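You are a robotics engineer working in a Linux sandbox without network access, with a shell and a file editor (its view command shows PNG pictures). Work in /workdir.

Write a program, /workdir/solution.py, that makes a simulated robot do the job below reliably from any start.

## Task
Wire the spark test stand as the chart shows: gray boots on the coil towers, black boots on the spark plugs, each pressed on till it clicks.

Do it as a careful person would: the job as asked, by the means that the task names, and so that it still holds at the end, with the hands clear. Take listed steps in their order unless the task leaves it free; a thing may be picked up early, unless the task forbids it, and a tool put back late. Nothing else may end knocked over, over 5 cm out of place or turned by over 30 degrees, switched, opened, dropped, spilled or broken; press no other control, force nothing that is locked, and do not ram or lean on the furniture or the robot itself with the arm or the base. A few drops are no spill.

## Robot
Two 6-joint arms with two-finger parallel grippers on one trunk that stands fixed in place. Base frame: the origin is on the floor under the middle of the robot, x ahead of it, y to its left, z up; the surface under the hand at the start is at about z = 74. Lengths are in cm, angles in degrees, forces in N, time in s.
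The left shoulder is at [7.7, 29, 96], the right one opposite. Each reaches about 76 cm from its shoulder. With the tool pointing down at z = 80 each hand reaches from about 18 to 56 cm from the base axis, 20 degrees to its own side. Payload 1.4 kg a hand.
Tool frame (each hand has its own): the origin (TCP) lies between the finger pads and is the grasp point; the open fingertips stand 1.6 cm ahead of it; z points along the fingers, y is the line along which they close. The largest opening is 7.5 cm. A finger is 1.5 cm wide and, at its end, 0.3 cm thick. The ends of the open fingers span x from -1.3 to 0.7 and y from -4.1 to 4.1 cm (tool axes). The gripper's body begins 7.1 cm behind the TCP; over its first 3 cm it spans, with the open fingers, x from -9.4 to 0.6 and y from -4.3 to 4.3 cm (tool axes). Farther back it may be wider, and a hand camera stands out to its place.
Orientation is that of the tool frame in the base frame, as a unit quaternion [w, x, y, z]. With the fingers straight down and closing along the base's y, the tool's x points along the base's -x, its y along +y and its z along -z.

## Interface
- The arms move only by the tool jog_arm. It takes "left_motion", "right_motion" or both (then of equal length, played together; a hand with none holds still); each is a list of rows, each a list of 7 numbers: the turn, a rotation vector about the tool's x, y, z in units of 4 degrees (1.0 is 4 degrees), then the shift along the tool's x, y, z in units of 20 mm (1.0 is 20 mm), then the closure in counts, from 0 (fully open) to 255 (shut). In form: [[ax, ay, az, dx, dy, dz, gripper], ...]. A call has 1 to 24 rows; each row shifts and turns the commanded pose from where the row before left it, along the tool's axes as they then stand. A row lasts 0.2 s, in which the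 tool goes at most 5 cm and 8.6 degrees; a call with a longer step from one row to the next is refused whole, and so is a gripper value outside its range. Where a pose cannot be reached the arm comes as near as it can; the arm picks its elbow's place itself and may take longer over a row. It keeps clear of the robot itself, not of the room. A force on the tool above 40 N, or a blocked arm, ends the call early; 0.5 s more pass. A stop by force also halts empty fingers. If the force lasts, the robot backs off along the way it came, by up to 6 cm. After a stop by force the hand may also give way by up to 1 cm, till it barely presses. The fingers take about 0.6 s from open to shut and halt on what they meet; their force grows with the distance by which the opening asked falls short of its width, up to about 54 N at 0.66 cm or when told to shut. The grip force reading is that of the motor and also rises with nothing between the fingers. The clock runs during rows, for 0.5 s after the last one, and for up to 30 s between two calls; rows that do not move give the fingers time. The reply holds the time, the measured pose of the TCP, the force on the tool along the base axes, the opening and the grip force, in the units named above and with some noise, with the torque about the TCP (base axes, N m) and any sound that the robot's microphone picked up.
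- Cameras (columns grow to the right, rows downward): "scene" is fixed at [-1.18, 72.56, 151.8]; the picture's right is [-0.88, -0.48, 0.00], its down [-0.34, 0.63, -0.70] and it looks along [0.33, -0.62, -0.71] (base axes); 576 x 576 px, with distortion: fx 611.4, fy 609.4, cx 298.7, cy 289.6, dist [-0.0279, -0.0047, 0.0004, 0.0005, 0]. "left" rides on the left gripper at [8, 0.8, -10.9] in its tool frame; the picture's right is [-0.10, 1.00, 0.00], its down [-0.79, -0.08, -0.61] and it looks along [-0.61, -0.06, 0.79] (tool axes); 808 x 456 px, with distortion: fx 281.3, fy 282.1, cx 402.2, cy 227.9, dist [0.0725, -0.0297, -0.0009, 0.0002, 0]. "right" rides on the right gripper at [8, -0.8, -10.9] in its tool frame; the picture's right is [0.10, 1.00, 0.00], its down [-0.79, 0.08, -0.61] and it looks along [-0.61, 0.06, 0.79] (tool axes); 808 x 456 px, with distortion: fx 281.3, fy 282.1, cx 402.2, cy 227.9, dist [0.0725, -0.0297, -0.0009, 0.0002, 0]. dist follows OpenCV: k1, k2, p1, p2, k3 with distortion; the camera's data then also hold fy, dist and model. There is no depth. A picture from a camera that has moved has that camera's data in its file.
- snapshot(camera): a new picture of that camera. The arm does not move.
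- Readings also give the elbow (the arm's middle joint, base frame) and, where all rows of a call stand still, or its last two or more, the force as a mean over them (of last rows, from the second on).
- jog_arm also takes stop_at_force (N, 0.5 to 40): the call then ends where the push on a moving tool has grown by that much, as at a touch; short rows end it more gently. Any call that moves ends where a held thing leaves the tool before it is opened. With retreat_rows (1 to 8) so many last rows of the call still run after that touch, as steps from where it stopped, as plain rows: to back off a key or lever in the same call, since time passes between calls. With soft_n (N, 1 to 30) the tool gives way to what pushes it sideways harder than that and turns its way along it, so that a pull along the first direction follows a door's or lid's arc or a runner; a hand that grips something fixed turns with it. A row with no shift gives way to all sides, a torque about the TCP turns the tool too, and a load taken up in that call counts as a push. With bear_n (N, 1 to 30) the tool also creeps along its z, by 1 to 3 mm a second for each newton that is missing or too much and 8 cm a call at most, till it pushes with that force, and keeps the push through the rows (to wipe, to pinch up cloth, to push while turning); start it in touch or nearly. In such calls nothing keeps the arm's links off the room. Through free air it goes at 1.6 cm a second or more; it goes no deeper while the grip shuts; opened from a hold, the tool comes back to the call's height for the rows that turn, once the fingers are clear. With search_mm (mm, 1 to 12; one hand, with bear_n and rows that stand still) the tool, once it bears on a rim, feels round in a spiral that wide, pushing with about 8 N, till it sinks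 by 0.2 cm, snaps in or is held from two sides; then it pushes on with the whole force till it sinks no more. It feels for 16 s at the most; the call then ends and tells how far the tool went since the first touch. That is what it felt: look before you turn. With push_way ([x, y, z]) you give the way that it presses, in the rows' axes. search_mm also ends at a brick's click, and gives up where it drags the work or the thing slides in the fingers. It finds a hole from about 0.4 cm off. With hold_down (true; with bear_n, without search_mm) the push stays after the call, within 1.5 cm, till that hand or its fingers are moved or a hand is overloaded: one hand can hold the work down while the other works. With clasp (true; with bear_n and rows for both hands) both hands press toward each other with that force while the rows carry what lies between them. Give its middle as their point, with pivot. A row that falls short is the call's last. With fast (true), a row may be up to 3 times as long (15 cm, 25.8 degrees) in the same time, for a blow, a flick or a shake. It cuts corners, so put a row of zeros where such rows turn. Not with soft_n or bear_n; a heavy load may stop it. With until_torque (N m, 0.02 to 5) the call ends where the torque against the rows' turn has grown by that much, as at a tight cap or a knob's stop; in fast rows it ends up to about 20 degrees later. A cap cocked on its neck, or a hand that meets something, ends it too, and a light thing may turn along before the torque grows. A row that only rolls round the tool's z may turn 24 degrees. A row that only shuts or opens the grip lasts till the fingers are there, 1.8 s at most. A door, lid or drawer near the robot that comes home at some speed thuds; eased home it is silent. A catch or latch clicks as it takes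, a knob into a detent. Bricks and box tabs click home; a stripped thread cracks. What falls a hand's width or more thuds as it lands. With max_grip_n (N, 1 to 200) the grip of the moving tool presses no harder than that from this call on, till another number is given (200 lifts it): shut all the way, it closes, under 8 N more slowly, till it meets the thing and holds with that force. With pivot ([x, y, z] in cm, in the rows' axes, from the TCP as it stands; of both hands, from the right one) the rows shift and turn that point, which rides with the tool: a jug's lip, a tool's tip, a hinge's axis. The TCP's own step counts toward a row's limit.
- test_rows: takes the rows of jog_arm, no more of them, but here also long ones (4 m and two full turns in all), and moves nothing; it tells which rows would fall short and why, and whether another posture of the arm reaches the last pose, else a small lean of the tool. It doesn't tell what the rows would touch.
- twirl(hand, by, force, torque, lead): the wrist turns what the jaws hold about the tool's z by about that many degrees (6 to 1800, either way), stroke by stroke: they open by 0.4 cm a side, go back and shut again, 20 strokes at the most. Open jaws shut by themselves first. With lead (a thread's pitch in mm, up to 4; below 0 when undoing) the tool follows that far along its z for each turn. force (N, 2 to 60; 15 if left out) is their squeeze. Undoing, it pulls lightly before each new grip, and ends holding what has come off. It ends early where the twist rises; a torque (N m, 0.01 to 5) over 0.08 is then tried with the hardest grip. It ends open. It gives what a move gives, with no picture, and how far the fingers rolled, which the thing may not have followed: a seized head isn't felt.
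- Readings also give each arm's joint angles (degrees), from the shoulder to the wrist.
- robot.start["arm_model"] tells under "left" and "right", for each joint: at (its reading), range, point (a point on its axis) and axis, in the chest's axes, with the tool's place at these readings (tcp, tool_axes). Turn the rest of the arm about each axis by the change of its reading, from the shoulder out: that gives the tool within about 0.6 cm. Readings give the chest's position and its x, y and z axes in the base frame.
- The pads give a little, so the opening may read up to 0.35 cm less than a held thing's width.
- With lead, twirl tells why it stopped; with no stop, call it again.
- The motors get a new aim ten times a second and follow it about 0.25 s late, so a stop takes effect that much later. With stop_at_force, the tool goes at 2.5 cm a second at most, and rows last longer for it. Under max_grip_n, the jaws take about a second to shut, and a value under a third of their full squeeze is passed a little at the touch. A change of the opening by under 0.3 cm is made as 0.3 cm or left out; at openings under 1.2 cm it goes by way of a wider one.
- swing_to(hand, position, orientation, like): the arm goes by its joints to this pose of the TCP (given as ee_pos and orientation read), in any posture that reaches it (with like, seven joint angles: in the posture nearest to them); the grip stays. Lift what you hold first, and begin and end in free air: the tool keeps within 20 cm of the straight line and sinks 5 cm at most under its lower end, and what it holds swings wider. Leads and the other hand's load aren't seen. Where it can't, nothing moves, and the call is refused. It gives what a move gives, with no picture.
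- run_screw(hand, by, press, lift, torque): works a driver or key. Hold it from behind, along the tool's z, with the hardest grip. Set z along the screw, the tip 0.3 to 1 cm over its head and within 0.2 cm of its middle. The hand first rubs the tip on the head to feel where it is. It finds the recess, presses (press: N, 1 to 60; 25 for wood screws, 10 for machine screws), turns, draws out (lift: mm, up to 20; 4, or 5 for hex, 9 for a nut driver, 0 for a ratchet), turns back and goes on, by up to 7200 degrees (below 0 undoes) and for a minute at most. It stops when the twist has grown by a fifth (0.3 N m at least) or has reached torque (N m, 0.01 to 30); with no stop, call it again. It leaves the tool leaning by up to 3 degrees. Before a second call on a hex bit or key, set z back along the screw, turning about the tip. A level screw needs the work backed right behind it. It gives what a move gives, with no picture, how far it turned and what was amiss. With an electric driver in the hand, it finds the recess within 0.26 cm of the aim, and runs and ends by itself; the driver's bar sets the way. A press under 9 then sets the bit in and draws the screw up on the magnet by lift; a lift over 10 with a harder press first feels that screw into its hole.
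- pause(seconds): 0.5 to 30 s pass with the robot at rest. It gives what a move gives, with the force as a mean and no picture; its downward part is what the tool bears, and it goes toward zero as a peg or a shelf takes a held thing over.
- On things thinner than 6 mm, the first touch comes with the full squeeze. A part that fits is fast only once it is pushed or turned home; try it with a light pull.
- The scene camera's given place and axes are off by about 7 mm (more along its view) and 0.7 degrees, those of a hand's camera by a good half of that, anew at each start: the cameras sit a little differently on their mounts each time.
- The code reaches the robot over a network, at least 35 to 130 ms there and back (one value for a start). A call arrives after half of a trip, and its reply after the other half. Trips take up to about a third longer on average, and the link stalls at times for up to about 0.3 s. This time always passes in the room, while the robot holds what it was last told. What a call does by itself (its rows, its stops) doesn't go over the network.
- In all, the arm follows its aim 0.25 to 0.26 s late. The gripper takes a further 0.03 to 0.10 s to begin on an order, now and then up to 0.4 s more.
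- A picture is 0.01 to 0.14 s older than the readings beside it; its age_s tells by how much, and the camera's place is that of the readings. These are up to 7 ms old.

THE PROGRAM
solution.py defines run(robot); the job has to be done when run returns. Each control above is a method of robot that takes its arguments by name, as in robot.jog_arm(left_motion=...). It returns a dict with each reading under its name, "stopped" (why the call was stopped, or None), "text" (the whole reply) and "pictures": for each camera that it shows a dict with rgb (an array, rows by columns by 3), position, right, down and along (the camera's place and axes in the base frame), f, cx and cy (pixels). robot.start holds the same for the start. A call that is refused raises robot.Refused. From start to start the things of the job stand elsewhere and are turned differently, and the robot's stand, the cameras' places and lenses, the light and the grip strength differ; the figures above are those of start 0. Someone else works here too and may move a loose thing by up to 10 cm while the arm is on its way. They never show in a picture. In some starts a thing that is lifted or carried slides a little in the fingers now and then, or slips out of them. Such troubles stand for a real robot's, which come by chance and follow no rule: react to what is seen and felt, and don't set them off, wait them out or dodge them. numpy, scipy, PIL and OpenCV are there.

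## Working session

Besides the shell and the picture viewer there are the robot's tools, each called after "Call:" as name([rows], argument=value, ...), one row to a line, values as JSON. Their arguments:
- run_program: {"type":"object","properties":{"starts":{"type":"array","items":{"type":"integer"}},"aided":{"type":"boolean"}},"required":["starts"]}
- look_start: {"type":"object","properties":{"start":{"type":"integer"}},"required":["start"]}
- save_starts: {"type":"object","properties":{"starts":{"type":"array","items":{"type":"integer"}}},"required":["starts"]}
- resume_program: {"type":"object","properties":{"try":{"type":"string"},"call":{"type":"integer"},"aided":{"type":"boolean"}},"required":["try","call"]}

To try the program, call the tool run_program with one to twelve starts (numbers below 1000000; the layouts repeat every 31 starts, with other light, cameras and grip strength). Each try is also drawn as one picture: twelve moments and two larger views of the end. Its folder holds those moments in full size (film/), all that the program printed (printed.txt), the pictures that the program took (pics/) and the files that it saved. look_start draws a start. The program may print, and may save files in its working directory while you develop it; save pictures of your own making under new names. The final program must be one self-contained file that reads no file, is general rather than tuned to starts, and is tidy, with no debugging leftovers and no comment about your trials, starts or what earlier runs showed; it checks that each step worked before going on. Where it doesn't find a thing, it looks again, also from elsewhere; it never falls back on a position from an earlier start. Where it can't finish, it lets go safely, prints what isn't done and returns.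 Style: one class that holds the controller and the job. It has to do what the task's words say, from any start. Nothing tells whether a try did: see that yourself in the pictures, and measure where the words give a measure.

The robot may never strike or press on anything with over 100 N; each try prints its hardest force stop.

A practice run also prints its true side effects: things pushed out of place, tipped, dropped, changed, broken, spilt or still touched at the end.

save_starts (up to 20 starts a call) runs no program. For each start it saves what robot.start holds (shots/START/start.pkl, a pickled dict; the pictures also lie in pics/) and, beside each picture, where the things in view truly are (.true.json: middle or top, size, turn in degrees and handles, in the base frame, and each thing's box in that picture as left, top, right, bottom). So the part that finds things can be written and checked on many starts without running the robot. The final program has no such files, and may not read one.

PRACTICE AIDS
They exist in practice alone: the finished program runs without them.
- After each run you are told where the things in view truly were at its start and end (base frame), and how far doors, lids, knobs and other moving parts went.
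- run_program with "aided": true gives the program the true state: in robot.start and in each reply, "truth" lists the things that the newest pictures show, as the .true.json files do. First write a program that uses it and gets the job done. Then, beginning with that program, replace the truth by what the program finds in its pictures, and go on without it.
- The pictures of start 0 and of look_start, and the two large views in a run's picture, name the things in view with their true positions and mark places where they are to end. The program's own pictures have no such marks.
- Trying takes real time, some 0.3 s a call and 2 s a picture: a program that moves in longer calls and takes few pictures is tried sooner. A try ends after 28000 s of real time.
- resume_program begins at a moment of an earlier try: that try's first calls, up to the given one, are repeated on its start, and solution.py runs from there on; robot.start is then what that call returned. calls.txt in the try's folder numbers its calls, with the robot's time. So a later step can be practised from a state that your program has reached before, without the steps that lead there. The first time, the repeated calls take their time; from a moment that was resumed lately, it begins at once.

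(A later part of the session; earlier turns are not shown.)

```bash
cd /workdir; cat src/h_space.py src/f_cables.py; cat dev/wrap.py
```

```text
# --------------------------------------------------------------- clearance
# Obstacles are balls (x, y, z, radius) in the stand's frame.

HEIGHTS = np.array([-1.4, 0.0, 1.4, 3.3, 4.5, 5.2, 6.0, 10.2, 10.3])  # above the TCP
FRONTS = np.array([0.75, 2.0, 3.15, 4.85, 6.3, 8.1, 9.7, 9.8, 7.6])  # how far the hand reaches ahead there
THICKNESS = np.array([0.25, 0.5, 0.75, 1.55, 2.1, 2.4, 2.45, 2.45, 1.5])
CAMERA_BOX = np.array([8.85, 0.8, -12.0]) + np.array(list(itertools.product((-1.25, 1.25), repeat=3))) @ np.array(
    [[-0.79, -0.08, -0.61], [-0.1, 1.0, 0.0], [-0.61, -0.06, 0.79]])
PLATFORM = np.array([[-20.0, -42.0, 81.0], [16.0, 42.0, 86.0]])


def row_of_balls(start, end, radius):
    count = int(np.linalg.norm(np.subtract(end, start)) / 0.8) + 2
    return np.c_[np.linspace(start, end, count), np.full(count, radius)]


def stand_balls():
    rows = [((x, -15.4, z), (x, 15.4, z), 0.35) for x, z in ((2.77, 5.25), (2.77, 2.5), (6.37, 5.25))]
    rows += [((x, -16.5, z), (x, 16.5, z), 0.5) for x in (10.95, 11.95) for z in (9.3, 11.3)]
    rows += [((0.0, -19.2, 0.3), (0.0, 19.2, 0.3), 0.3)]
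    for side in (1, -1):
        rows += [((0, side * y, 0.3), (12.6, side * y, 0.3), 0.3) for y in (17.5, 19.2)]
        rows += [((2.77, side * 15.4, z), (6.37, side * 15.4, z), 0.35) for z in (2.5, 5.25)]
        rows += [((11.45, side * 15, 1), (11.45, side * 15, 8.8), 1.15)]
        rows += [((x, side * 18.1, 0.4), (x, side * 18.1, 0.5), 0.75) for x in (1.1, 11.3)]
    for y in COLUMNS:
        rows += [((0.55, y, TOWER_Z), (2, y, TOWER_Z), 0.62), ((6.2, y, PLUG_Z), (6.3, y, PLUG_Z), 0.3),
                 ((6.9, y, PLUG_Z), (8, y, PLUG_Z), 0.47), ((8.7, y, PLUG_Z), (10, y, PLUG_Z), 0.7)]
    return np.vstack([row_of_balls(*row) for row in rows])


def chart_balls(pose):
    face = on_chart(*np.meshgrid(np.linspace(-19.5, 19.5, 14), np.arange(1.5, 30, 3))) + [1.5, 0, -1]
    centres = apply(pose, np.vstack([face, list(itertools.product((5, 8, 11, 14), (-19.5, 19.5), [0]))]))
    return np.c_[centres, np.full(len(centres), 2.0)]


def boot_balls(boot, cable=3.0):
    """Balls that fill a boot and a piece of its cable."""
    stations = np.r_[np.arange(-cable, 0, 0.7), np.linspace(0.3, length_of(boot.kind) - 0.7, 6)]
    return np.c_[along(boot, stations), np.interp(stations, *PROFILE[boot.kind].T, left=CABLE)]


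def cable_balls(view, boot):
    """Balls for the cables that the view shows on the table around a boot."""
    spots = at_height(view, np.argwhere(view.red & ~view.hidden)[:, ::-1], CABLE)
    spots = np.unique(np.rint(3 * spots[np.linalg.norm(spots - along(boot, 2.5), axis=1) < 4]), axis=0) / 3
    return np.c_[spots[:, :2], np.tile([0.5, 0.12], (len(spots), 1))]


def ball_clearance(poses, gap, balls):
    """For each tool pose, about how far the hand stays from the nearest ball."""
    middle = poses[:, :3, 3].mean(axis=0)
    balls = balls[np.linalg.norm(balls[:, :3] - middle, axis=1) < 19 + np.abs(poses[:, :3, 3] - middle).max()]
    if not len(balls):
        return np.full(len(poses), 9.0)
    local = ((balls[None, :, :3] - poses[:, None, :3, 3]) @ poses[:, :3, :3]).astype(np.float32)
    back, aside, height = local[..., 0], np.abs(local[..., 1]), -local[..., 2]
    outer = np.maximum(gap / 2 + np.interp(height, HEIGHTS, THICKNESS), 4.3 * (height > 6.7) * (height < 10.3))
    hand = np.maximum.reduce([0.72 * (-back - np.interp(height, HEIGHTS, FRONTS)), back - FINGER_BACK, aside - outer,
                              HEIGHTS[0] - height, np.minimum(gap / 2 - aside, 6.7 - height)])
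    camera = np.maximum.reduce([np.abs(back - 5.3) - 5.3, aside - 2.2, np.abs(height - 12) - 2])
    return (np.minimum(hand, camera) - balls[:, 3]).min(axis=1)


def hand_corners(poses, hand, gap):
    """The hand's outermost corners at each tool pose, the camera's first."""
    corners = np.vstack([CAMERA_BOX * [1, HANDS[hand], 1], finger_corners(gap, 1).reshape(-1, 3),
                         finger_corners(gap, -1).reshape(-1, 3),
                         list(itertools.product((-9.8, 0.7), (-4.3, 4.3), (-7.1, -10.1))), [(4, 0, -10), (2, 0, -14)],
                         list(itertools.product((-8.5, 0), (-4, 4), (-19, -26)))])
    return corners @ np.swapaxes(poses[:, :3, :3], 1, 2) + poses[:, None, :3, 3]


def platform_clearance(corners):
    """For each set of corners in the base frame, its distance from the robot's own platform."""
    return np.maximum(PLATFORM[0] - corners, corners - PLATFORM[1]).max(axis=2).min(axis=1)


def shortfall(values, wanted):
    return np.maximum(1 - values / wanted, 0) ** 2


# ------------------------------------------------------------------- grips

OPENING = {"gray": 3.2, "black": 2.9, "cable": 2.1}
STATION = {"gray": 2.7, "black": 3.3}  # where the pads best hold a boot
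SEATED = {"gray": 1.75, "black": 2.2}  # how deep a post goes into a boot that has clicked
LEANS = np.radians([0, 7, -7, 14, -14, 22, -22, 32, -32])
ROLLS = frame(about(0, LEANS))
SIDESTEPS = np.array([0, 0.25, -0.25, 0.5, -0.5])


def grip_choices(kind, either_way):
    """Tool poses in a boot's frame, and how much each is disliked."""
    yaw, pitch, shift, depth = np.array(list(itertools.product(
        (0, 180)[:1 + either_way], (-10, -4, 1, 5, 9, 13, 17, 22, 27, 32, 38, 45),
        (-0.6, -0.3, 0, 0.3 if kind == "gray" else -0.9), (0.7, 1.0)))).T
    axes = attitude(yaw, pitch)
    pads = np.stack([np.full_like(depth, -0.2), 0 * depth, depth], axis=1)
    origins = (STATION[kind] + shift)[:, None] * X - (axes @ pads[:, :, None])[..., 0]
    return frame(axes, origins), yaw / 400 + 0.1 * ((pitch - 17) / 20) ** 2 + 0.4 * shift ** 2 + 1.2 * (depth - 0.7) ** 2


def pinch_choices(lead):
    """Tool poses that pinch a lead's cable near its bend, the points pinched, and how much each is disliked."""
    node, yaw, pitch, lean = np.array(list(itertools.product(
        range(11, 40), (0, 180), (0, 12, 24, 36), (0, 5, -5, 10, -10)))).T
    ways = unit(lead.points[node + 2] - lead.points[node - 2])
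    axes = attitude(np.degrees(np.arctan2(ways[:, 1], ways[:, 0])) + yaw, pitch, lean)
    straight = np.linalg.norm(lead.points[node + 3] - lead.points[node - 3], axis=1) / (6 * STEP)
    dislike = ((node - 25) / 18) ** 2 + 3 * (1 - straight) + (pitch / 70) ** 2 + (lean / 30) ** 2 + 2 * ways[:, 2] ** 4
    return frame(axes, lead.points[node] - 0.3 * axes[..., 2]), node, dislike


def off_table(poses, gap, height):
    """Tool poses, each raised as far as it takes to keep the fingertips at a height."""
    tips = np.vstack([finger_corners(gap, side)[0] for side in (1, -1)])
    lowest = (poses[..., 2, :3] @ tips.T).min(axis=-1) + poses[..., 2, 3]
    return frame(origin=np.multiply.outer(np.maximum(height - lowest, 0), Z)) @ poses


def boot_pose(middle, heading):
    """The pose of a level boot, from where its middle is."""
    return frame(about(2, heading), middle) @ frame(origin=-2.1 * X)


def heading_of(boot):
    return np.arctan2(boot.pose[1, 0], boot.pose[0, 0])


def side_of(post):
    return 1 if tip_of(post)[1] > 0 else -1


def hand_at(y):
    return "left" if y > 0 else "right"


def kind_of(post):
    return "gray" if post in TOWERS else "black"


def tip_of(post):
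    if post in TOWERS:
        return np.array([0, COLUMNS[TOWERS.index(post)], TOWER_Z])
    return np.array([PLUG_X, COLUMNS[PLUGS.index(post)], PLUG_Z])


def boot_on(post, depth, spread=(3, 2, 0.3, 0.1, 0.15)):
    return boot_at(kind_of(post), tip_of(post) + (depth - length_of(kind_of(post))) * X, X, spread)


def levelled(boot):
    """A boot's pose, rolled so that its y is level."""
    return frame(np.column_stack([boot.pose[:3, 0], *across(boot.pose[:3, 0])]), boot.pose[:3, 3])


def lifted(poses, lean_axes, height):
    return frame(poses[..., :3, :3], poses[..., :3, 3] + height * lean_axes[..., :3, 2])


def gripped(boot):
    """A boot in the tool's frame, as the fingers centre it between them."""
    return boot_at(boot.kind, boot.pose[:3, 3] * [1, 0, 1], unit(boot.pose[:3, 0] * [1, 0, 1]), np.ones(5))


# ------------------------------------------------------------------ cables

STEP, NODES = 0.8, 41
LYING = np.interp(np.arange(NODES), [0, 12, 28, 40], [0.95, 0.35, 0.35, 0.95])  # heights along a lead that lies flat
GIRTH = np.r_[1.0, 1, 1, 0.9, 0.7, [CABLE] * NODES, 0.7, 0.9, 1, 1, 1]  # radii along a lead, from mouth to mouth


def triangulated(boot, views):
    """A boot from one view, placed along its line of sight by the others."""
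    sight = np.r_[0, 0, 0, unit(boot.eye - along(boot, 0.0)) @ boot.pose[:3, :3]]
    found, merits = copy(boot), [boot.merit]
    found.covariance = boot.covariance + 0.8 * np.outer(sight, sight)
    for view in views:
        hidden = flagged(view.hidden, project(view, along(found, np.array([-1.5, 0, 2])))).any()
        if np.linalg.norm(view.pose[:3, 3] - boot.eye) > 4 and not hidden:
            again = fit_boot(view, loosened(found, 2, 0.15))
            merits.append(again.merit)
            if again.merit > 0.6:
                found = again
    found.merit = np.mean(sorted(merits)[-2:])
    return found


def off_cable(view, points):
    """From 0 for points on the middle of a cable in the picture to 1 for points clear of all red; NaN if unseen."""
    if not hasattr(view, "inset"):
        inside, outside = (cv2.distanceTransform(np.uint8(mask), cv2.DIST_L2, 5) for mask in (view.red, ~view.red))
        view.inset = cv2.GaussianBlur(inside - outside, (0, 0), 0.8)
    pixels, depth = project(view, points), (points - view.pose[:3, 3]) @ view.pose[:3, 2]
    miss = np.clip((CABLE - sample(view.inset, pixels) * depth / view.focal[0]) / 0.6, 0, 1)
    return np.where(flagged(view.hidden, pixels), np.nan, miss ** 1.5)


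def trace(views, boot, others):
    """Points along a boot's cable and their misfit, by a beam search for a gently bent way to another boot."""
    random = np.random.default_rng(0)
    ends = np.array([along(other, 0.0) for other in others if other.kind != boot.kind] + [99 * Z])
    paths = along(boot, 0.0) + random.normal(0, [0.1, 0.1, 0.25], (60, 1, 3))
    ways, costs = np.tile(-boot.pose[:3, 0], (60, 1)), np.zeros(60)
    for node in range(1, NODES):
        parent = np.repeat(np.arange(len(costs)), 5000 // len(costs))
        supple = 0.16 + 0.24 * np.exp(-((node - NODES / 2) / 5) ** 4)
        swerve = random.normal(0, [1.3, 1.3, 0.8], (len(parent), 3)) * random.uniform(0.1, 1.3, (len(parent), 1))
        way = unit(ways[parent] + supple * swerve)
        points = paths[parent, -1] + STEP * way
        misses = np.array([off_cable(view, points) for view in views])
        short = np.linalg.norm(points[:, None] - ends, axis=2).min(axis=1) - (NODES - node) * STEP
        cost = (costs[parent] + 0.12 * ((way - ways[parent]) ** 2 @ [1, 1, 2.5]) / supple ** 2
                + 2 * (np.nansum(misses, axis=0) + 0.3) / (np.isfinite(misses).sum(axis=0) + 0.5)
                + 0.03 * np.abs(points[:, 2] - LYING[node]) + 0.1 * np.clip(short, 0, 3) ** 2)
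        order = np.argsort(cost)[:2500]
        cells = np.rint(np.c_[points * 2, way * 2.5])[order] @ 601.0 ** np.arange(6)[::-1]
        keep = order[np.sort(np.unique(cells, return_index=True)[1])[:250]]
        paths, ways, costs = np.concatenate([paths[parent[keep]], points[keep, None]], axis=1), way[keep], cost[keep]
    return paths[0], costs[0]


def apart(first, second):
    """Distances, as seen from above, between two sets of points."""
    return np.linalg.norm(first[:, None, :2] - second[None, :, :2], axis=2)


def traced_leads(views, boots):
    """The leads that these boots belong to: each with its boots by kind, and points from mouth to mouth."""
    found, leads = [(*trace(views, boot, boots), boot) for boot in boots], []
    for cable, misfit, boot in sorted(found, key=lambda entry: entry[1] - 15 * entry[2].merit):
        if misfit > 45 or any((apart(cable, lead.points).min(axis=1) < 0.7).mean() > 0.6 for lead in leads):
            continue
        misses = [np.linalg.norm(along(other, 0.0) - cable[-1]) + 9 * (other.kind == boot.kind) for other in boots]
        ends = [boots[np.argmin(misses)]] * int(min(misses) < 3)
        stations = STEP * np.arange(1, 6)
        beyond = along(ends[0], stations) if ends else cable[-1] + np.outer(stations, unit(cable[-1] - cable[-4]) * [1, 1, 0])
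        points = np.vstack([along(boot, stations[::-1]), cable, beyond])
        glow = [np.where(off_cable(view, points) < 0.3,
                         np.log(sample(cv2.dilate(view.tint, np.ones((3, 3))), project(view, points)) + 9), np.nan)
                for view in views]
        leads.append(SimpleNamespace(boots={end.kind: end for end in ends + [boot]}, points=points, glow=np.array(glow)))
    return leads


def beneath(lead, other):
    """From 1 if a lead clearly lies under another to -1 if on top: it is lower there, and in the other's shadow."""
    distance = apart(lead.points, other.points)
    if lead is other or distance.min() > 0.75:
        return 0.0
    lower = (other.points[:, 2] - lead.points[:, 2:])[distance < 0.9].mean()
    darker = (other.glow[:, None] - lead.glow[:, :, None])[:, distance < 1.7]
    return np.tanh(lower / 0.8 + np.nansum(darker) / (np.isfinite(darker).sum() + 10) / 0.05)


def lie_of(lead):
    """A level frame between a lead's boots; its x points away from the bend."""
    middle = lead.points[[2, -3]].mean(axis=0)
    way = middle - lead.points[20:31].mean(axis=0)
    return boot_pose([*middle[:2], 1.0], np.arctan2(way[1], way[0]))


def wing_of(lead):
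    """To which side of its gray boot's heading a lead bends: 1 to the left, -1 to the right."""
    pose = lead.boots["gray"].pose
    order = 1 if np.linalg.norm(lead.points[5] - pose[:3, 3]) < np.linalg.norm(lead.points[-6] - pose[:3, 3]) else -1
    ways = np.diff(lead.points[::order][13:-13], axis=0)
    return 1 if np.cross(ways[:-1], ways[1:])[:, 2].sum() < 0 else -1


# ================= development wrapper
import pickle, time, os, traceback
np.set_printoptions(precision=2, suppress=True, linewidth=220, legacy='1.25')
DEG = np.repeat([57.3, 1], 3)
def W(*a):
    with open('log.txt', 'a') as f: print(*a, file=f)
class Counting:
    def __init__(s, r): s.r = r; s.n = 0; s.start = r.start; s.Refused = r.Refused; s.pic = None
    def jog_arm(s, **k):
        s.n += 1; r = s.r.jog_arm(**k)
        x = [l for l in r['text'].split('\n') if not l.startswith(('t:', 'left_', 'right_', 'chest')) and 'joints allow' not in l and not l.startswith('stops so far')]
        if x or r['stopped']: W('      !! call', s.n, r['stopped'], x)
        return r
    def swing_to(s, **k):
        s.n += 1; W('      !! swing', s.n); return s.r.swing_to(**k)
    def snapshot(s, **k):
        s.n += 1; r = s.r.snapshot(**k); s.pic = r['pictures'][k['camera']]; s.truth = r.get('truth'); return r
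def bdesc(b):
    a = b.pose[:3, 0]
    return f"{b.kind[0]}{along(b, length_of(b.kind) / 2)} yaw{np.degrees(np.arctan2(a[1], a[0])):.0f} up{np.degrees(np.arcsin(a[2])):.0f} m{getattr(b, 'merit', 0):.2f}"
def pdesc(T):
    R = T[:3, :3] @ DOWN; e = Rotation.from_matrix(R).as_euler('ZXY', degrees=True)
    return f"{T[:3, 3]} y{e[0]:.0f} l{e[1]:.0f} p{-e[2]:.0f}"
FITS = []
_fit = fit_boot
def fit_boot(view, boot):
    f = _fit(view, boot); FITS.append((view.pose, boot, f)); return f
class Dev(SparkStandWirer):
    shot = 0; pending = None; quiet = False; op = -1
    def flush(s):
        if s.pending:
            d = s.pending; d['fits'] = FITS[-3:] if len(FITS) <= 3 else []; d['loose'] = s.loose if len(FITS) > 3 else []
            pickle.dump(d, open(f"v{d['n']:03d}.pkl", 'wb'))
        FITS.clear(); s.pending = None
    def look(s, view=None, gap=None, place=True):
        s.flush(); before = s.tool(); t = time.time()
        v = super().look(view, gap, place); s.shot += 1; v.share = getattr(v, 'share', -1)
        p = dict(s.robot.pic); p['rgb'] = cv2.imencode('.jpg', p['rgb'], [1, 97])[1]
        s.pending = dict(n=s.shot, pic=p, pose=v.pose.copy(), hand=s.hand, mount=s.mount[s.hand], gap=s.gap(), depths=dict(s.depths), held=s.held, expected=before @ s.mount[s.hand], truth=getattr(s.robot, "truth", None), errors=s.errors.copy(), share=v.share)
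        W(f"    look {s.shot} c{s.robot.n} {s.hand[0]} share {v.share:.2f} at {pdesc(s.tool())} corr {(s.tool() - before)[:3, 3]} {np.degrees(turn_of(s.tool()[:3, :3] @ before[:3, :3].T))} gap {s.gap()} cpu {time.time() - t:.1f}")
        return v
    def drive(s, stops, *a, **k):
        ok = super().drive(stops, *a, **k); s.drives = getattr(s, 'drives', 0) + 1
        if s.quiet is not False:
            h = s.hand; R = s.tool()[:3, :3] @ s.held.pose[:3, 0]
            W(f"      c{s.robot.n} mouth {s.mouth(s.quiet)} ax {np.degrees(R[1:])} F {s.reply[h + '_force']} lag {(s.aim[h] - s.reading(h))[:3, 3]} gap {s.gap()}")
        elif getattr(s, 'goal', None) is not None: s.tr.append(str((s.tool() - s.goal)[:3, 3]))
        return ok
    def reach(s, goal, *a, **k):
        s.goal, s.tr = goal, []; r = super().reach(goal, *a, **k); s.goal = None
        W(f"    reach c{s.robot.n} {pdesc(goal)} {' '.join(s.tr)} F {s.reply[s.hand + '_force']}"); return r
    def travel(s, goal, *a, **k):
        super().travel(goal, *a, **k); W(f"    travel c{s.robot.n} t{s.reply['t']:.0f} {s.hand[0]} {pdesc(goal)} err {(s.tool() - goal)[:3, 3]} q {np.degrees(s.joints()).round()}")
    def slide(s, post, rolled, depth, most):
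        W('    slide', post, round(depth, 2)); s.quiet = post
        try: return super().slide(post, rolled, depth, most)
        finally: s.quiet = False
    def plan(s, boot, *a, **k):
        t = time.time(); p = super().plan(boot, *a, **k)
        W(f"    plan {bdesc(boot)} -> {p.hand} cost {p.cost:.2f} grip {pdesc(p.roll @ p.grip)} cpu {time.time() - t:.1f}"); return p
    def survey(s, *a):
        t = time.time(); v = super().survey(*a); W('    loose', '; '.join(map(bdesc, s.loose))); s.views = v; return v
    def find_lead(s, post):
        l = super().find_lead(post); s.flush()
        pickle.dump(dict(best=l, lying=s.lying, loose=s.loose, shots=list(range(s.shot - len(s.views) + 1, s.shot + 1))), open(f'leads{s.shot:03d}.pkl', 'wb')); s.views = None
        W(f"    # LEAD look {s.shot} {bdesc(l.boots.get('gray') or l.boots['black'])} wing {'gray' in l.boots and wing_of(l)} ends {len(l.boots)} others {len(s.lying)}"); return l
    def find_black(s, lead):
        b = super().find_black(lead); s.views = None; W(f"    # BLACK look {s.shot} {bdesc(b)}"); return b
    def lay_down(s, *a):
        W('    # LAY', a); super().lay_down(*a)
    def plan_pinch(s, lead):
        p = super().plan_pinch(lead); W(f"    # PINCHPLAN cost {p.cost:.2f} {pdesc(p.pose)}"); return p
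    def pinch(s, lead, plan):
        W(f"    # PINCH look {s.shot + 1}"); return super().pinch(lead, plan)
    def draw(s, boot, plan):
        W('    # DRAW', bdesc(boot), plan.shift, plan.hand, round(plan.cost, 2), pdesc(plan.pose)); super().draw(boot, plan)
    def inspect(s):
        s.flush(); s.op += 1; W(f'== op {s.op} inspect look {s.shot + 1}')
        super().inspect(); W('    # INSPECT', ' '.join(f"{k}:{v:.2f}" for k, v in sorted(s.depths.items())))
    def follow(s, stops):
        try: super().follow(stops)
        finally:
            if s.held: W(f"    follow c{s.robot.n} {pdesc(s.tool())} F {s.reply[s.hand + '_force']} gap {s.gap()}")
    def open_to(s, gap):
        if gap == 0 and FITS: W('    boot', bdesc(FITS[-1][2]), s.versus(FITS[-1][2]))
        super().open_to(gap)
        if gap == 0: W('    squeeze gap', s.gap(), s.reply[s.hand + '_gripper_force'])
    def see_on(s, post):
        try: return super().see_on(post)
        finally: W('    seen', post, bdesc(FITS[-1][2]), 'mouth', along(FITS[-1][2], length_of(kind_of(post))) - tip_of(post))
    def let_go(s):
        import sys
        W('    # NOTE', f'c{s.robot.n} look {s.shot}', sys.exc_info()[1]); s.notes = getattr(s, 'notes', 0) + 1
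        if s.notes >= 7: raise KeyboardInterrupt
        super().let_go()
    def calibrate_hands(s):
        if not RESUME: super().calibrate_hands()
    def versus(s, b):
        T = s.robot.truth
        if not T: return ''
        T = [t for t in (T['things'] if isinstance(T, dict) else T) if t['name'] == b.kind + ' boot']
        if not T: return ''
        b = carried(stand_pose(s.errors), b); c = along(b, length_of(b.kind) / 2); t = min(T, key=lambda t: np.linalg.norm(c - t['centre']))
        return f"| est-true {c - t['centre']} up {np.degrees(np.arcsin(b.pose[2, 0])):.1f} tilt {t.get('tilt')}"
    def check_held(s, post):
        old = s.held; super().check_held(post); g = s.grip_now(); s.pending['held'] = s.held; s.pending['held0'] = old
        W(f"    held {'COVERED' if old is s.held else 'moved'} {np.linalg.norm(along(old, 4.5) - along(s.held, 4.5)):.2f} grip {pdesc(g)} mouth {apply(s.tool(), along(s.held, length_of(s.held.kind)))} {s.versus(carried(s.tool(), s.held))}")
    def wire(s, lead, posts):
        s.turn = getattr(s, 'turn', 0) + 1
        if s.turn <= getattr(s, 'skip', 0): return
        s.flush(); s.views = None
        pickle.dump({k: v for k, v in s.__dict__.items() if k not in ('robot', 'reply')} | dict(calls=s.robot.n), open(f'ck{s.op + 1:02d}.pkl', 'wb'))
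        super().wire(lead, posts)
    def move(s, lead, post):
        s.flush(); s.op += 1
        W(f"== op {s.op} {lead}->{post} c{s.robot.n} t{s.reply['t']:.0f} real {time.time() - s.t0:.0f}")
        if s.op >= STOP: raise KeyboardInterrupt
        super().move(lead, post)
def run(robot):
    r = Counting(robot)
    try:
        if RESUME:
            d = Dev.__new__(Dev); d.__dict__.update(pickle.load(open(RESUME, 'rb'))); d.robot, d.reply, r.n = r, robot.start, d.calls
            if 'left_ee_pos' not in d.reply: d.reply = robot.pause(seconds=0.5); r.n += 1
            d.t0 = time.time(); d.skip, d.turn = d.turn - 1, 0; d.run()
        else:
            d = Dev(r); d.t0 = time.time(); d.run()
    except KeyboardInterrupt: pass
    except Exception:
        W(traceback.format_exc()); print(traceback.format_exc().split('\n')[-2])
    d.flush(); W('== end', d.reply['t'], time.time() - d.t0); print('op', getattr(d, 'op', None), 't', d.reply['t'], 'real', round(time.time() - d.t0), len(d.depths), 'on')
```

```bash
cd /workdir; cat src/f_boots.py src/e_stand.py
```

```text
# ------------------------------------------------------------------- boots
# A boot's frame has its origin where the cable enters it, and x toward its mouth.

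CABLE = 0.315
PADS = np.array([-0.2, 0, 0.7])  # where the fingers hold a boot, in the tool's frame
PROFILE = {"gray": np.array([(0, 0.41), (1.62, 1.01), (4.2, 1.01)]),
           "black": np.array([(0, 0.41), (1.98, 0.855), (5.17, 0.855)])}
END_PROBES = np.array([  # along the boot, toward the eye, aside; weight: red is due if it is positive, else none is
    (-0.2, 0.35, 0, 3), (-0.7, 0.35, 0, 2), (-1.3, 0.3, 0, 1.5), (-1.9, 0.3, 0, 0.6),
    (0.25, 0.5, 0, -3), (0.7, 0.65, 0, -2), (1.4, 0.9, 0, -1), (2.5, 0.9, 0, -0.7), (3.5, 0.9, 0, -0.5),
    *((s, toward, side * aside, weight) for side in (1, -1) for s, toward, aside, weight in (
        (-0.25, 0.25, 0.2, 1.5), (-1.2, 0.25, 0.2, 1), (0.3, 0.35, 0.35, -2), (0.9, 0.5, 0.55, -1.5),
        (1.6, 0.5, 0.75, -0.8), (-0.3, 0, 0.6, -0.5), (-1.3, 0, 0.6, -0.4)))])

STUB = np.array([(0, -1.5, 1), (-2, -4, 1), (2, -4, 1), (0, -8, 1),  # pixels about a held cable's end; 1: red is due
                 (0, 2.5, 0), (0, 6, 0), (-5, 3, 0), (5, 3, 0), (-9, 0, 0), (9, 0, 0)])


def boot_at(kind, junction, axis, spread):
    """A boot and its uncertainty; spread is of its pitch, yaw (degrees) and place along, aside and up."""
    scale = np.r_[1e-3, np.radians(spread[:2]), spread[2:]]
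    return SimpleNamespace(kind=kind, pose=frame(np.column_stack([axis, *across(axis)]), junction),
                           covariance=np.diag(scale ** 2))


def loosened(boot, degrees, cm):
    extra = np.diag(np.r_[0, np.radians([degrees] * 2), [cm] * 3] ** 2)
    return SimpleNamespace(kind=boot.kind, pose=boot.pose, covariance=boot.covariance + extra)


def on_table(view, boot, doubt):
    """A boot moved along the line of sight till it lies on the table."""
    eye, middle = view.pose[:3, 3], along(boot, 2.5)
    shift = (middle - eye) * (PROFILE[boot.kind][-1, 1] + 0.03 - middle[2]) / (middle - eye)[2]
    return boot_at(boot.kind, boot.pose[:3, 3] + shift, boot.pose[:3, 0], (3, 3, doubt, doubt, 0.09))


def carried(pose, boot):
    """The same boot in another frame."""
    return SimpleNamespace(kind=boot.kind, pose=pose @ boot.pose, covariance=boot.covariance)


def length_of(kind):
    return PROFILE[kind][-1, 0]


def along(boot, distance):
    return boot.pose[:3, 3] + np.multiply.outer(distance, boot.pose[:3, 0])


def boot_hull(boot):
    ring = np.array([(0, np.cos(a), np.sin(a)) for a in np.arange(10) * np.pi / 5])
    return apply(boot.pose, np.vstack([s * X + r * ring for s, r in PROFILE[boot.kind]]))


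def probe_pixels(view, junctions, axes, probes):
    offset = view.pose[:3, 3] - junctions
    toward = unit(offset - axes * (offset * axes).sum(1, keepdims=True))
    return project(view, junctions[:, None] + probes[:, :3] @ np.stack([axes, toward, np.cross(axes, toward)], 1))


def end_score(view, junctions, axes):
    """How well, up to 1, a red cable ends at each junction, coming along its axis."""
    pixels = probe_pixels(view, junctions, axes, END_PROBES)
    weights = END_PROBES[:, 3]
    miss = np.abs(np.clip(2 * sample(view.redness, pixels) - 0.3, 0, 1) - (weights > 0))
    return 1 - np.where(flagged(view.hidden, pixels), 0.5 * (END_PROBES[:, 0] < 1), miss) @ np.abs(weights) / 10


def shade_of(view, boot):
    """The boot's lightness as a share of that of the table about it."""
    body = probe_pixels(view, boot.pose[None, :3, 3], boot.pose[None, :3, 0],
                        np.array([(s, 0.6, y) for s in np.arange(0.7, 3.6, 0.4) for y in (-0.3, 0.3)]))[0]
    around = project(view, along(boot, 2.0) * [1, 1, 0] + np.array(list(itertools.product(*[range(-6, 7, 2)] * 2, [0]))))
    body, around = (sample(view.light, p[~flagged(view.hidden | view.red, p)]) for p in (body, around))
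    return np.median(body) / np.percentile(around, 75) if len(body) > 4 and len(around) > 4 else np.nan


def boot_edges(view, boot):
    """Outline points and tangents of the boot and its cable, a point inside for each, and which are the cable's."""
    stations, radii = np.vstack([(-1.7, CABLE), (0, CABLE), PROFILE[boot.kind]]).T
    first, last = np.array([0, 2, 3]), np.array([1, 3, 4])
    points, tangents = turned_edges(view.pose[:3, 3], along(boot, stations[first]), np.tile(boot.pose[:3, 0], (3, 1)),
                                    stations[last] - stations[first], radii[first], radii[last], along=5, around=16)
    eye = apply(inverse(boot.pose), view.pose[:3, 3])
    taper = (radii[3] - radii[2]) / stations[3]
    near_arc, far_arc = np.array([0, 1, 2, 13, 14, 15]), np.arange(5, 11)
    shown = np.zeros(points.shape[:2], bool)
    shown[:, :10] = True
    shown[1] &= abs(radii[2] + taper * eye[0]) < 0.9 * np.hypot(eye[1], eye[2])
    shown[0, 26 + near_arc] = True
    shown[2, 26 + (near_arc if eye[0] < stations[-1] else far_arc)] = True
    cone = np.nonzero(shown)[0]
    return points[shown], tangents[shown], along(boot, (stations[first] + stations[last])[cone] / 2), cone == 0


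def fit_boot(view, boot):
    """The boot refined on one picture; its merit, about 1 at best, tells how well it shows there."""
    random, prior = np.random.default_rng(0), np.diag(np.r_[np.ones(6), 0.12, 0.12, 0.6, 0.7] ** -2)
    prior[:6, :6] = np.linalg.inv(boot.covariance)  # the other unknowns: the cable's bend, and how blur swells outlines
    mean, spread = np.zeros(6), boot.covariance
    for count in (2500, 600, 400):
        steps = np.vstack([mean, random.multivariate_normal(mean, spread, count)])
        axes = Rotation.from_rotvec(steps[:, :3]).apply(X) @ boot.pose[:3, :3].T
        merit = end_score(view, apply(boot.pose, steps[:, 3:]), axes) - 0.012 * ((steps @ prior[:6, :6]) * steps).sum(1)
        best = steps[np.argsort(-merit)[:20]]
        mean, spread = best[0], 0.5 * np.cov(best.T) + 0.02 * boot.covariance
    found = SimpleNamespace(kind=boot.kind, pose=boot.pose @ nudge(mean), eye=view.pose[:3, 3])
    beside_red = view.hidden | grown(view.red, 2)
    wide = int(np.clip(0.6 * view.focal[0] / np.linalg.norm(found.pose[:3, 3] - view.pose[:3, 3]), 5, 12))
    for reach in (wide, 4):
        points, tangents, inside, cable = boot_edges(view, found)
        pixels, normals = normals_in(view, points, tangents)
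        inward = np.sign(((project(view, inside) - pixels) * normals).sum(1))
        red = edge_peaks(view.tint, pixels, normals, inward, reach, view.hidden, 0.08)
        body = edge_peaks(view.light, pixels, normals, -inward * (boot.kind == "black"), reach, beside_red, 0.012)
        places, strength = (np.where(cable[:, None], a, b) for a, b in zip(red, body))
        jacobian = motion_jacobian(view, found.pose, points, normals)
        bendable = apply(inverse(found.pose), points)[:, :1] < -0.05
        jacobian = np.c_[jacobian, jacobian[:, 1:3] * bendable, inward * cable, inward * ~cable]
        pull, start = np.r_[step_of(inverse(found.pose) @ boot.pose), np.zeros(4)], np.zeros(10)
        if reach > 4:
            start, information, _ = settle(jacobian, places, strength * cable[:, None], (3, 3, 2), prior, pull, start)
            steps = random.multivariate_normal(start, 1.5 * np.linalg.inv(prior + information), 500)
            miss = places - (steps @ jacobian.T)[:, :, None]
            support = (np.sqrt(strength) / (1 + (miss / 1.2) ** 2)).max(axis=2).sum(axis=1)
            start = steps[(support - 0.3 * (((steps - pull) @ prior) * (steps - pull)).sum(1)).argmax()]
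        step, information, weight = settle(jacobian, places, strength, (1.5, 1.2, 1, 0.8, 0.8), prior, pull, start)
        found.pose = found.pose @ nudge(step)
    found.covariance = np.linalg.inv(prior + information)[:6, :6]
    found.end = float(end_score(view, found.pose[None, :3, 3], found.pose[None, :3, 0])[0])
    share = (weight > 0.5)[~cable].sum() / max((~cable & ~flagged(beside_red, pixels)).sum(), 12)
    found.merit = 1.6 * found.end + 0.6 * min(share, 0.9) - 1.1
    return found


def rim_pixels(view, boot, station, radius, squash=1.0):
    """Pixels of the near side of a circle about the boot's axis; the middle one faces the eye."""
    axis, angles = boot.pose[:3, 0], np.linspace(-0.8, 0.8, 9)[:, None]
    aside = unit(np.cross(axis, view.pose[:3, 3] - along(boot, station)))
    return project(view, along(boot, station) + radius * (np.cos(angles) * np.cross(aside, axis) + squash * np.sin(angles) * aside))


def end_pixels(view, boot):
    """Where the cable's end and the mouth's rim show in the picture."""
    return np.array([rim_pixels(view, boot, 0, CABLE)[4], rim_pixels(view, boot, *PROFILE[boot.kind][-1])[4]])


def find_cable_end(view, near):
    """The pixel where a cable that comes down the picture enters its boot, or None."""
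    spots = near + np.array(list(itertools.product(range(-9, 10), range(-40, 31))))
    spots = spots[((sample(view.redness, spots[:, None] + STUB[:, :2]) > 0.5) == STUB[:, 2]).all(axis=1)]
    if not len(spots):
        return None
    apart_from = np.linalg.norm(spots - spots[np.linalg.norm(spots - near, axis=1).argmin()], axis=1)
    end, steps = spots[apart_from < 7].mean(axis=0), np.arange(-10, 10.1, 0.5)
    grid = end + np.stack(np.meshgrid(steps, steps), axis=-1)
    tint = sample(view.tint, grid)
    column = np.average(steps, weights=np.maximum(tint[8:15].mean(axis=0) - 0.3 * tint.max(), 0))
    fall = -np.diff(tint[12:, np.abs(steps - column) < 1.6].mean(axis=1))
    return end + [column, np.average(steps[13:] - 0.25, weights=np.maximum(fall - 0.3 * fall.max(), 0))]


def mouth_evidence(view, boot, squash, shifts):
    """For each shift down the picture, how clearly (0 to 1) the boot's smooth body ends at its mouth there."""
    rim, way = rim_pixels(view, boot, *PROFILE[boot.kind][-1], squash), unit(np.diff(end_pixels(view, boot), axis=0))
    spots = rim[:, None, None] + (shifts[:, None] + np.array([-8, -6, -4, -2, -1, 1, 2]))[..., None] * way
    level = np.log(sample(view.light, spots) + 20)
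    edge = np.abs(level[..., 5:].sum(-1) - level[..., 3:5].sum(-1)) / 2
    return np.tanh(np.maximum(edge - 1.5 * np.abs(np.diff(level[..., :4])).max(-1), 0) / 0.15).mean(axis=0)


def fit_held(view, boot, gap):
    """A boot in the fingers, corrected for how it has slipped; None if it is gone. All is in the tool's frame."""
    expected = end_pixels(view, boot)
    end = find_cable_end(view, expected[0])
    if end is None:  # another cable may cover it
        return boot if sample(view.redness, expected[:1] - [0, 4])[0] > 0.5 else None
    slip, lever = np.linalg.norm(end - expected[0]), along(boot, 0.0) - PADS
    spread = np.diag(np.array([0.025, 0.012, 0.08, 0.04, 0.02]) + slip * np.array([0.012, 0, 0.02, 0, 0.01])) ** 2
    droop = np.array([1, 0, -lever[2], 0, lever[0]])  # a tilt about the cable's end

    def moved(step):
        return carried(frame(origin=PADS) @ nudge(np.r_[0, step]) @ frame(origin=-PADS), boot)

    step, mouth, doubt = np.zeros(5), expected[1], 100.0
    for stage in range(4):
        now = end_pixels(view, moved(step))
        jacobian = np.stack([(end_pixels(view, moved(step + 1e-4 * e)) - now).ravel() / 1e-4 for e in np.eye(5)], axis=1)
        if stage == 2:
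            shifts = np.arange(-2 * slip - 24, 2 * slip + 4, 0.25)
            evidence = mouth_evidence(view, moved(step), min((gap + 0.1) / (2 * PROFILE[boot.kind][-1, 1]), 1), shifts)
            best = (evidence - np.minimum(0.15 * (shifts / (slip + 3)) ** 2, 0.45)).argmax()
            if evidence[best] > 0.3:
                mouth, doubt = now[1] + shifts[best] * unit(now[1] - now[0]), 0.6
                spread += (0.02 * min(shifts[best] + 4, 0)) ** 2 * np.outer(droop, droop)
        weighted = jacobian.T * np.array([0.5, 0.5, 100, doubt]) ** -2
        step = np.linalg.solve(weighted @ jacobian + np.linalg.inv(spread), weighted @ (np.r_[end, mouth] - now.ravel() + jacobian @ step))
    return moved(step)


def shade_fits(view, boot, slack=0.0):
    shade = shade_of(view, boot)
    return shade < 0.55 + slack if boot.kind == "black" else shade > 0.5 - slack


def behind_cable(view, boot):
    """Whether some cable comes between the camera and the boot."""
    return flagged(view.red, project(view, along(boot, np.linspace(0.5, 3.5, 7)))).mean() > 0.3


def post_is_bare(view, boot):
    """Whether a post, dark for a gray boot and light for a black one, shows where this boot should cover it."""
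    probes = np.array([(length_of(boot.kind) - s, 0.45, y) for s in (0.4, 0.6, 0.8) for y in (-0.15, 0, 0.15)])
    pixels = probe_pixels(view, boot.pose[None, :3, 3], boot.pose[None, :3, 0], probes)[0]
    shades = sample(view.light, pixels[~flagged(view.hidden | view.red, pixels)]) / np.percentile(view.light, 85)
    return len(shades) > 3 and (np.median(shades) > 0.45) == (boot.kind == "black")


def is_propped(boot):
    return along(boot, 2.0)[2] > PROFILE[boot.kind][-1, 1] + 0.45 or abs(boot.pose[2, 0]) > 0.2


def loose_boots(view, within, height=1.0):
    """All boots that lie about level at a height and show in the view."""
    spots = at_height(view, np.argwhere(view.red & ~view.hidden)[:, ::-1], height)
    spots = spots[np.linalg.norm(spots - view.pose[:3, 3], axis=1) < within]
    spots = np.unique(np.rint(spots * 4), axis=0) / 4
    if not len(spots):
        return []
    headings = about(2, np.radians(np.arange(0, 360, 12)))[:, :, 0]
    scores = np.array([end_score(view, spots, np.tile(axis, (len(spots), 1))) for axis in headings])
    score, heading = scores.max(axis=0), headings[scores.argmax(axis=0)]
    boots = []
    while score.max() > 0.55:
        k = score.argmax()
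        score[np.linalg.norm(spots - spots[k], axis=1) < 1.0] = 0
        boots += [fit_boot(view, boot_at(kind, spots[k] - (1.0 - PROFILE[kind][-1, 1]) * Z, heading[k],
                                         (5, 10, 0.4, 0.4, 0.2))) for kind in PROFILE]
    return distinct([boot for boot in boots if boot.merit > 0.6 and shade_fits(view, boot)])


def look_alike(view, boot):
    """The one loose boot in the view that lies much like this one, some way off; or None."""
    alike = [other for other in loose_boots(view, 30) if other.kind == boot.kind and other.merit > 0.8
             and other.pose[:3, 0] @ boot.pose[:3, 0] > 0.95 and np.linalg.norm(along(other, 0.0) - along(boot, 0.0)) < 3.5]
    return alike[0] if len(alike) == 1 else None


def distinct(boots):
    """The boots, best first, without second sightings of the same one."""
    kept = []
    for boot in sorted(boots, key=lambda boot: -boot.merit):
        if all(np.linalg.norm(along(boot, 0.7) - along(other, 0.7)) > 1.2 for other in kept):
            kept.append(boot)
    return kept


# ------------------------------------------------------------------- stand
# Stand frame: origin on the table under the middle of the tower tips, x along the towers and plugs.

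TOWERS, PLUGS = "ABCDEFGH", "12345678"
COLUMNS = 14.0 - 4.0 * np.arange(8)
TOWER_Z, PLUG_Z, PLUG_X = 3.76, 10.35, 5.9
CHART_TILT = np.radians(30)


def stand_model():
    model = SimpleNamespace(boxes=[], cones=[])
    add_box(model, (-0.3, 12.9), (-19.5, 19.5), (0, 0.6), 0.2)
    add_box(model, (2.42, 6.72), (-15.75, 15.75), (0.6, 5.6), 0.15)
    add_box(model, (10.45, 12.45), (-17, 17), (8.8, 11.78), 0.45)
    add_box(model, (10.45, 12.45), (-16, 16), (11.78, 11.79), 0.85, False)
    add_box(model, (10.64, 10.9), (-14.1, 14.1), (6.3, 8.8), 0.2)
    add_box(model, (10.63, 10.64), (-8, 8), (6.32, 8.38), 0.45)
    for side in (1, -1):
        add_box(model, (10.66, 12.2), sorted((14.07 * side, 15.95 * side)), (0.6, 8.8), 0.15)
        for x in (1.1, 11.3):
            add_turned(model, (x, 18.1 * side, 0), Z, [(0.6, 0.8), (1.2, 0.7)], 0.4, False)
    for y in COLUMNS:
        add_turned(model, (0, y, TOWER_Z), X, [(-0.01, 0.24), (0, 0.24)], 0.5)
        add_turned(model, (0, y, TOWER_Z), X, [(0, 0.4), (0.3, 0.62)], 0.15, False)
        add_turned(model, (0, y, TOWER_Z), X, [(0.3, 0.62), (2.42, 0.62)], 0.15)
        add_turned(model, (0, y, PLUG_Z), X, [(PLUG_X, 0.3), (6.48, 0.3)], 0.7, False)
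        add_turned(model, (0, y, PLUG_Z), X, [(6.48, 0.47), (8.15, 0.47), (8.15, 0.6), (9.6, 0.6)], 0.9)
        add_turned(model, (0, y, PLUG_Z), X, [(9.6, 0.8), (10.45, 0.8)], 0.6, False)
    return model


def correlation(view, level, blocked, pixels, shades):
    """For each row of pixels, how well the picture's shades there go with the expected ones."""
    used = ~flagged(blocked, pixels)
    seen, known = (used * (values - (used * values).sum(1, keepdims=True) / (used.sum(1, keepdims=True) + 1e-9))
                   for values in (sample(level, pixels), np.log(shades)))
    return (seen * known).sum(1) / np.sqrt((seen ** 2).sum(1) * (known ** 2).sum(1) + 1e-9), used.mean(1)


def find_stand(view, model, blocked):
    """The stand's pose on the table that matches the picture's shades best, and their correlation."""
    eye, level = view.pose[:3, 3], cv2.GaussianBlur(np.log(view.light + 15), (0, 0), 1.5)
    aims = np.array([(x, y, 0) for x in np.arange(-3, 15, 2.0) for y in np.linspace(-23, 23, 17)]
                    + [(x, y, 11.6) for x in (11.3, 12.2) for y in np.linspace(-15, 15, 16)])

    def search(middle, spans, counts):
        local_eye = about(2, -middle[2]) @ (eye - [middle[0], middle[1], TABLE])
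        rays = unit(aims - local_eye)
        reach, shades = cast(model, local_eye, rays)
        points = local_eye + rays * np.minimum(reach, -local_eye[2] / rays[:, 2])[:, None]
        trials = middle + np.array(list(itertools.product(*(np.linspace(-s, s, n) for s, n in zip(spans, counts)))))
        placed = points @ about(2, -trials[:, 2]) + np.c_[trials[:, :2], np.full(len(trials), TABLE)][:, None]
        score, share = correlation(view, level, blocked, project(view, placed), shades)
        score *= np.minimum(share / 0.6, 1)
        return score.max(), tuple(trials[score.argmax()])

    _, best = max(search(np.array([39.0, y, 0.0]), (15, 12, 0.3), (25, 21, 7)) for y in (-25, 0, 25))
    match, best = search(np.array(best), (2.5, 2.5, 0.1), (11, 11, 9))
    return frame(about(2, best[2]), [best[0], best[1], TABLE]), match


def home_in(view, model, blocked, covariance):
    """Bring a view that may be far off near to the stand by its shades; returns their correlation."""
    eye, random = view.pose[:3, 3], np.random.default_rng(0)
    aims = random.uniform([-3, -23, 0], [15, 23, 0], (700, 3))
    aims[:250] = random.uniform([6, -18, 10], [13, 18, 11.6], (250, 3))
    aims = aims[~flagged(blocked, project(view, aims))]
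    if len(aims) < 60:
        return 0.0
    rays = unit(aims - eye)
    reach, shades = cast(model, eye, rays)
    reach = np.minimum(reach, -eye[2] / np.minimum(rays[:, 2], -1e-3))
    near = reach < np.linalg.norm(aims - eye, axis=1) + 22
    local, shades = apply(inverse(view.pose), eye + rays * reach[:, None])[near], shades[near]
    level = cv2.GaussianBlur(np.log(view.light + 15), (0, 0), 2)
    stiffness, mean, spread = np.linalg.inv(covariance), np.zeros(6), covariance
    for count in (900, 400, 300, 300):
        steps = random.multivariate_normal(mean, spread, count)
        steps[0] = mean
        moved = (local - steps[:, None, 3:]) @ Rotation.from_rotvec(steps[:, :3]).as_matrix()
        score, share = correlation(view, level, blocked, to_pixels(view, moved), shades)
        merit = score * np.minimum(share / 0.7, 1) - 0.003 * ((steps @ stiffness) * steps).sum(1)
        best = np.argsort(-merit)[:24]
        mean, spread = steps[best[:8]].mean(axis=0), 1.3 * np.cov(steps[best].T) + 0.005 * covariance
    view.pose = view.pose @ nudge(steps[best[0]])
    return float(score[best[0]])


def on_chart(aside, up):
    """Points of the chart's face in its frame, whose origin is at the middle of its foot."""
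    return np.stack(np.broadcast_arrays(up * np.sin(CHART_TILT), aside, up * np.cos(CHART_TILT)), axis=-1).reshape(-1, 3)


def find_chart(views):
    """The chart's pose behind the stand, by its two rows of squares, and how well they match."""
    aside, up = np.meshgrid(np.arange(-20.6, 20.7, 1.212), (3, 7.3, 9.3, 11.5, 15.8, 17.7, 19.7))
    in_square = (np.abs(aside % 4.85 - 2.425) < 1.7) & (np.abs(aside) < 19)
    shades = np.select([in_square & (abs(up - 8.3) < 2), in_square & (up > 17)], [0.5, 0.3], 0.8).ravel()
    levels, best = [cv2.GaussianBlur(np.log(view.light + 15), (0, 0), 2) for view in views], np.array([30.0, 0, 0])
    for spans, counts in (((5, 12, 0.2), (11, 31, 11)), ((1.5, 5.6, 0.04), (9, 37, 7))):
        trials = best + np.array(list(itertools.product(*(np.linspace(-s, s, n) for s, n in zip(spans, counts)))))
        placed = on_chart(aside, up) @ about(2, -trials[:, 2]) + trials[:, None] * [1, 1, 0]
        scores, shares = np.stack([correlation(view, level, view.hidden, project(view, placed), shades)
                                   for view, level in zip(views, levels)], axis=1)
        match = (scores * shares).sum(axis=0) / np.maximum(shares.sum(axis=0), 0.5)
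        best = trials[match.argmax()]
    return frame(about(2, best[2]), best * [1, 1, 0]), match.max()
```

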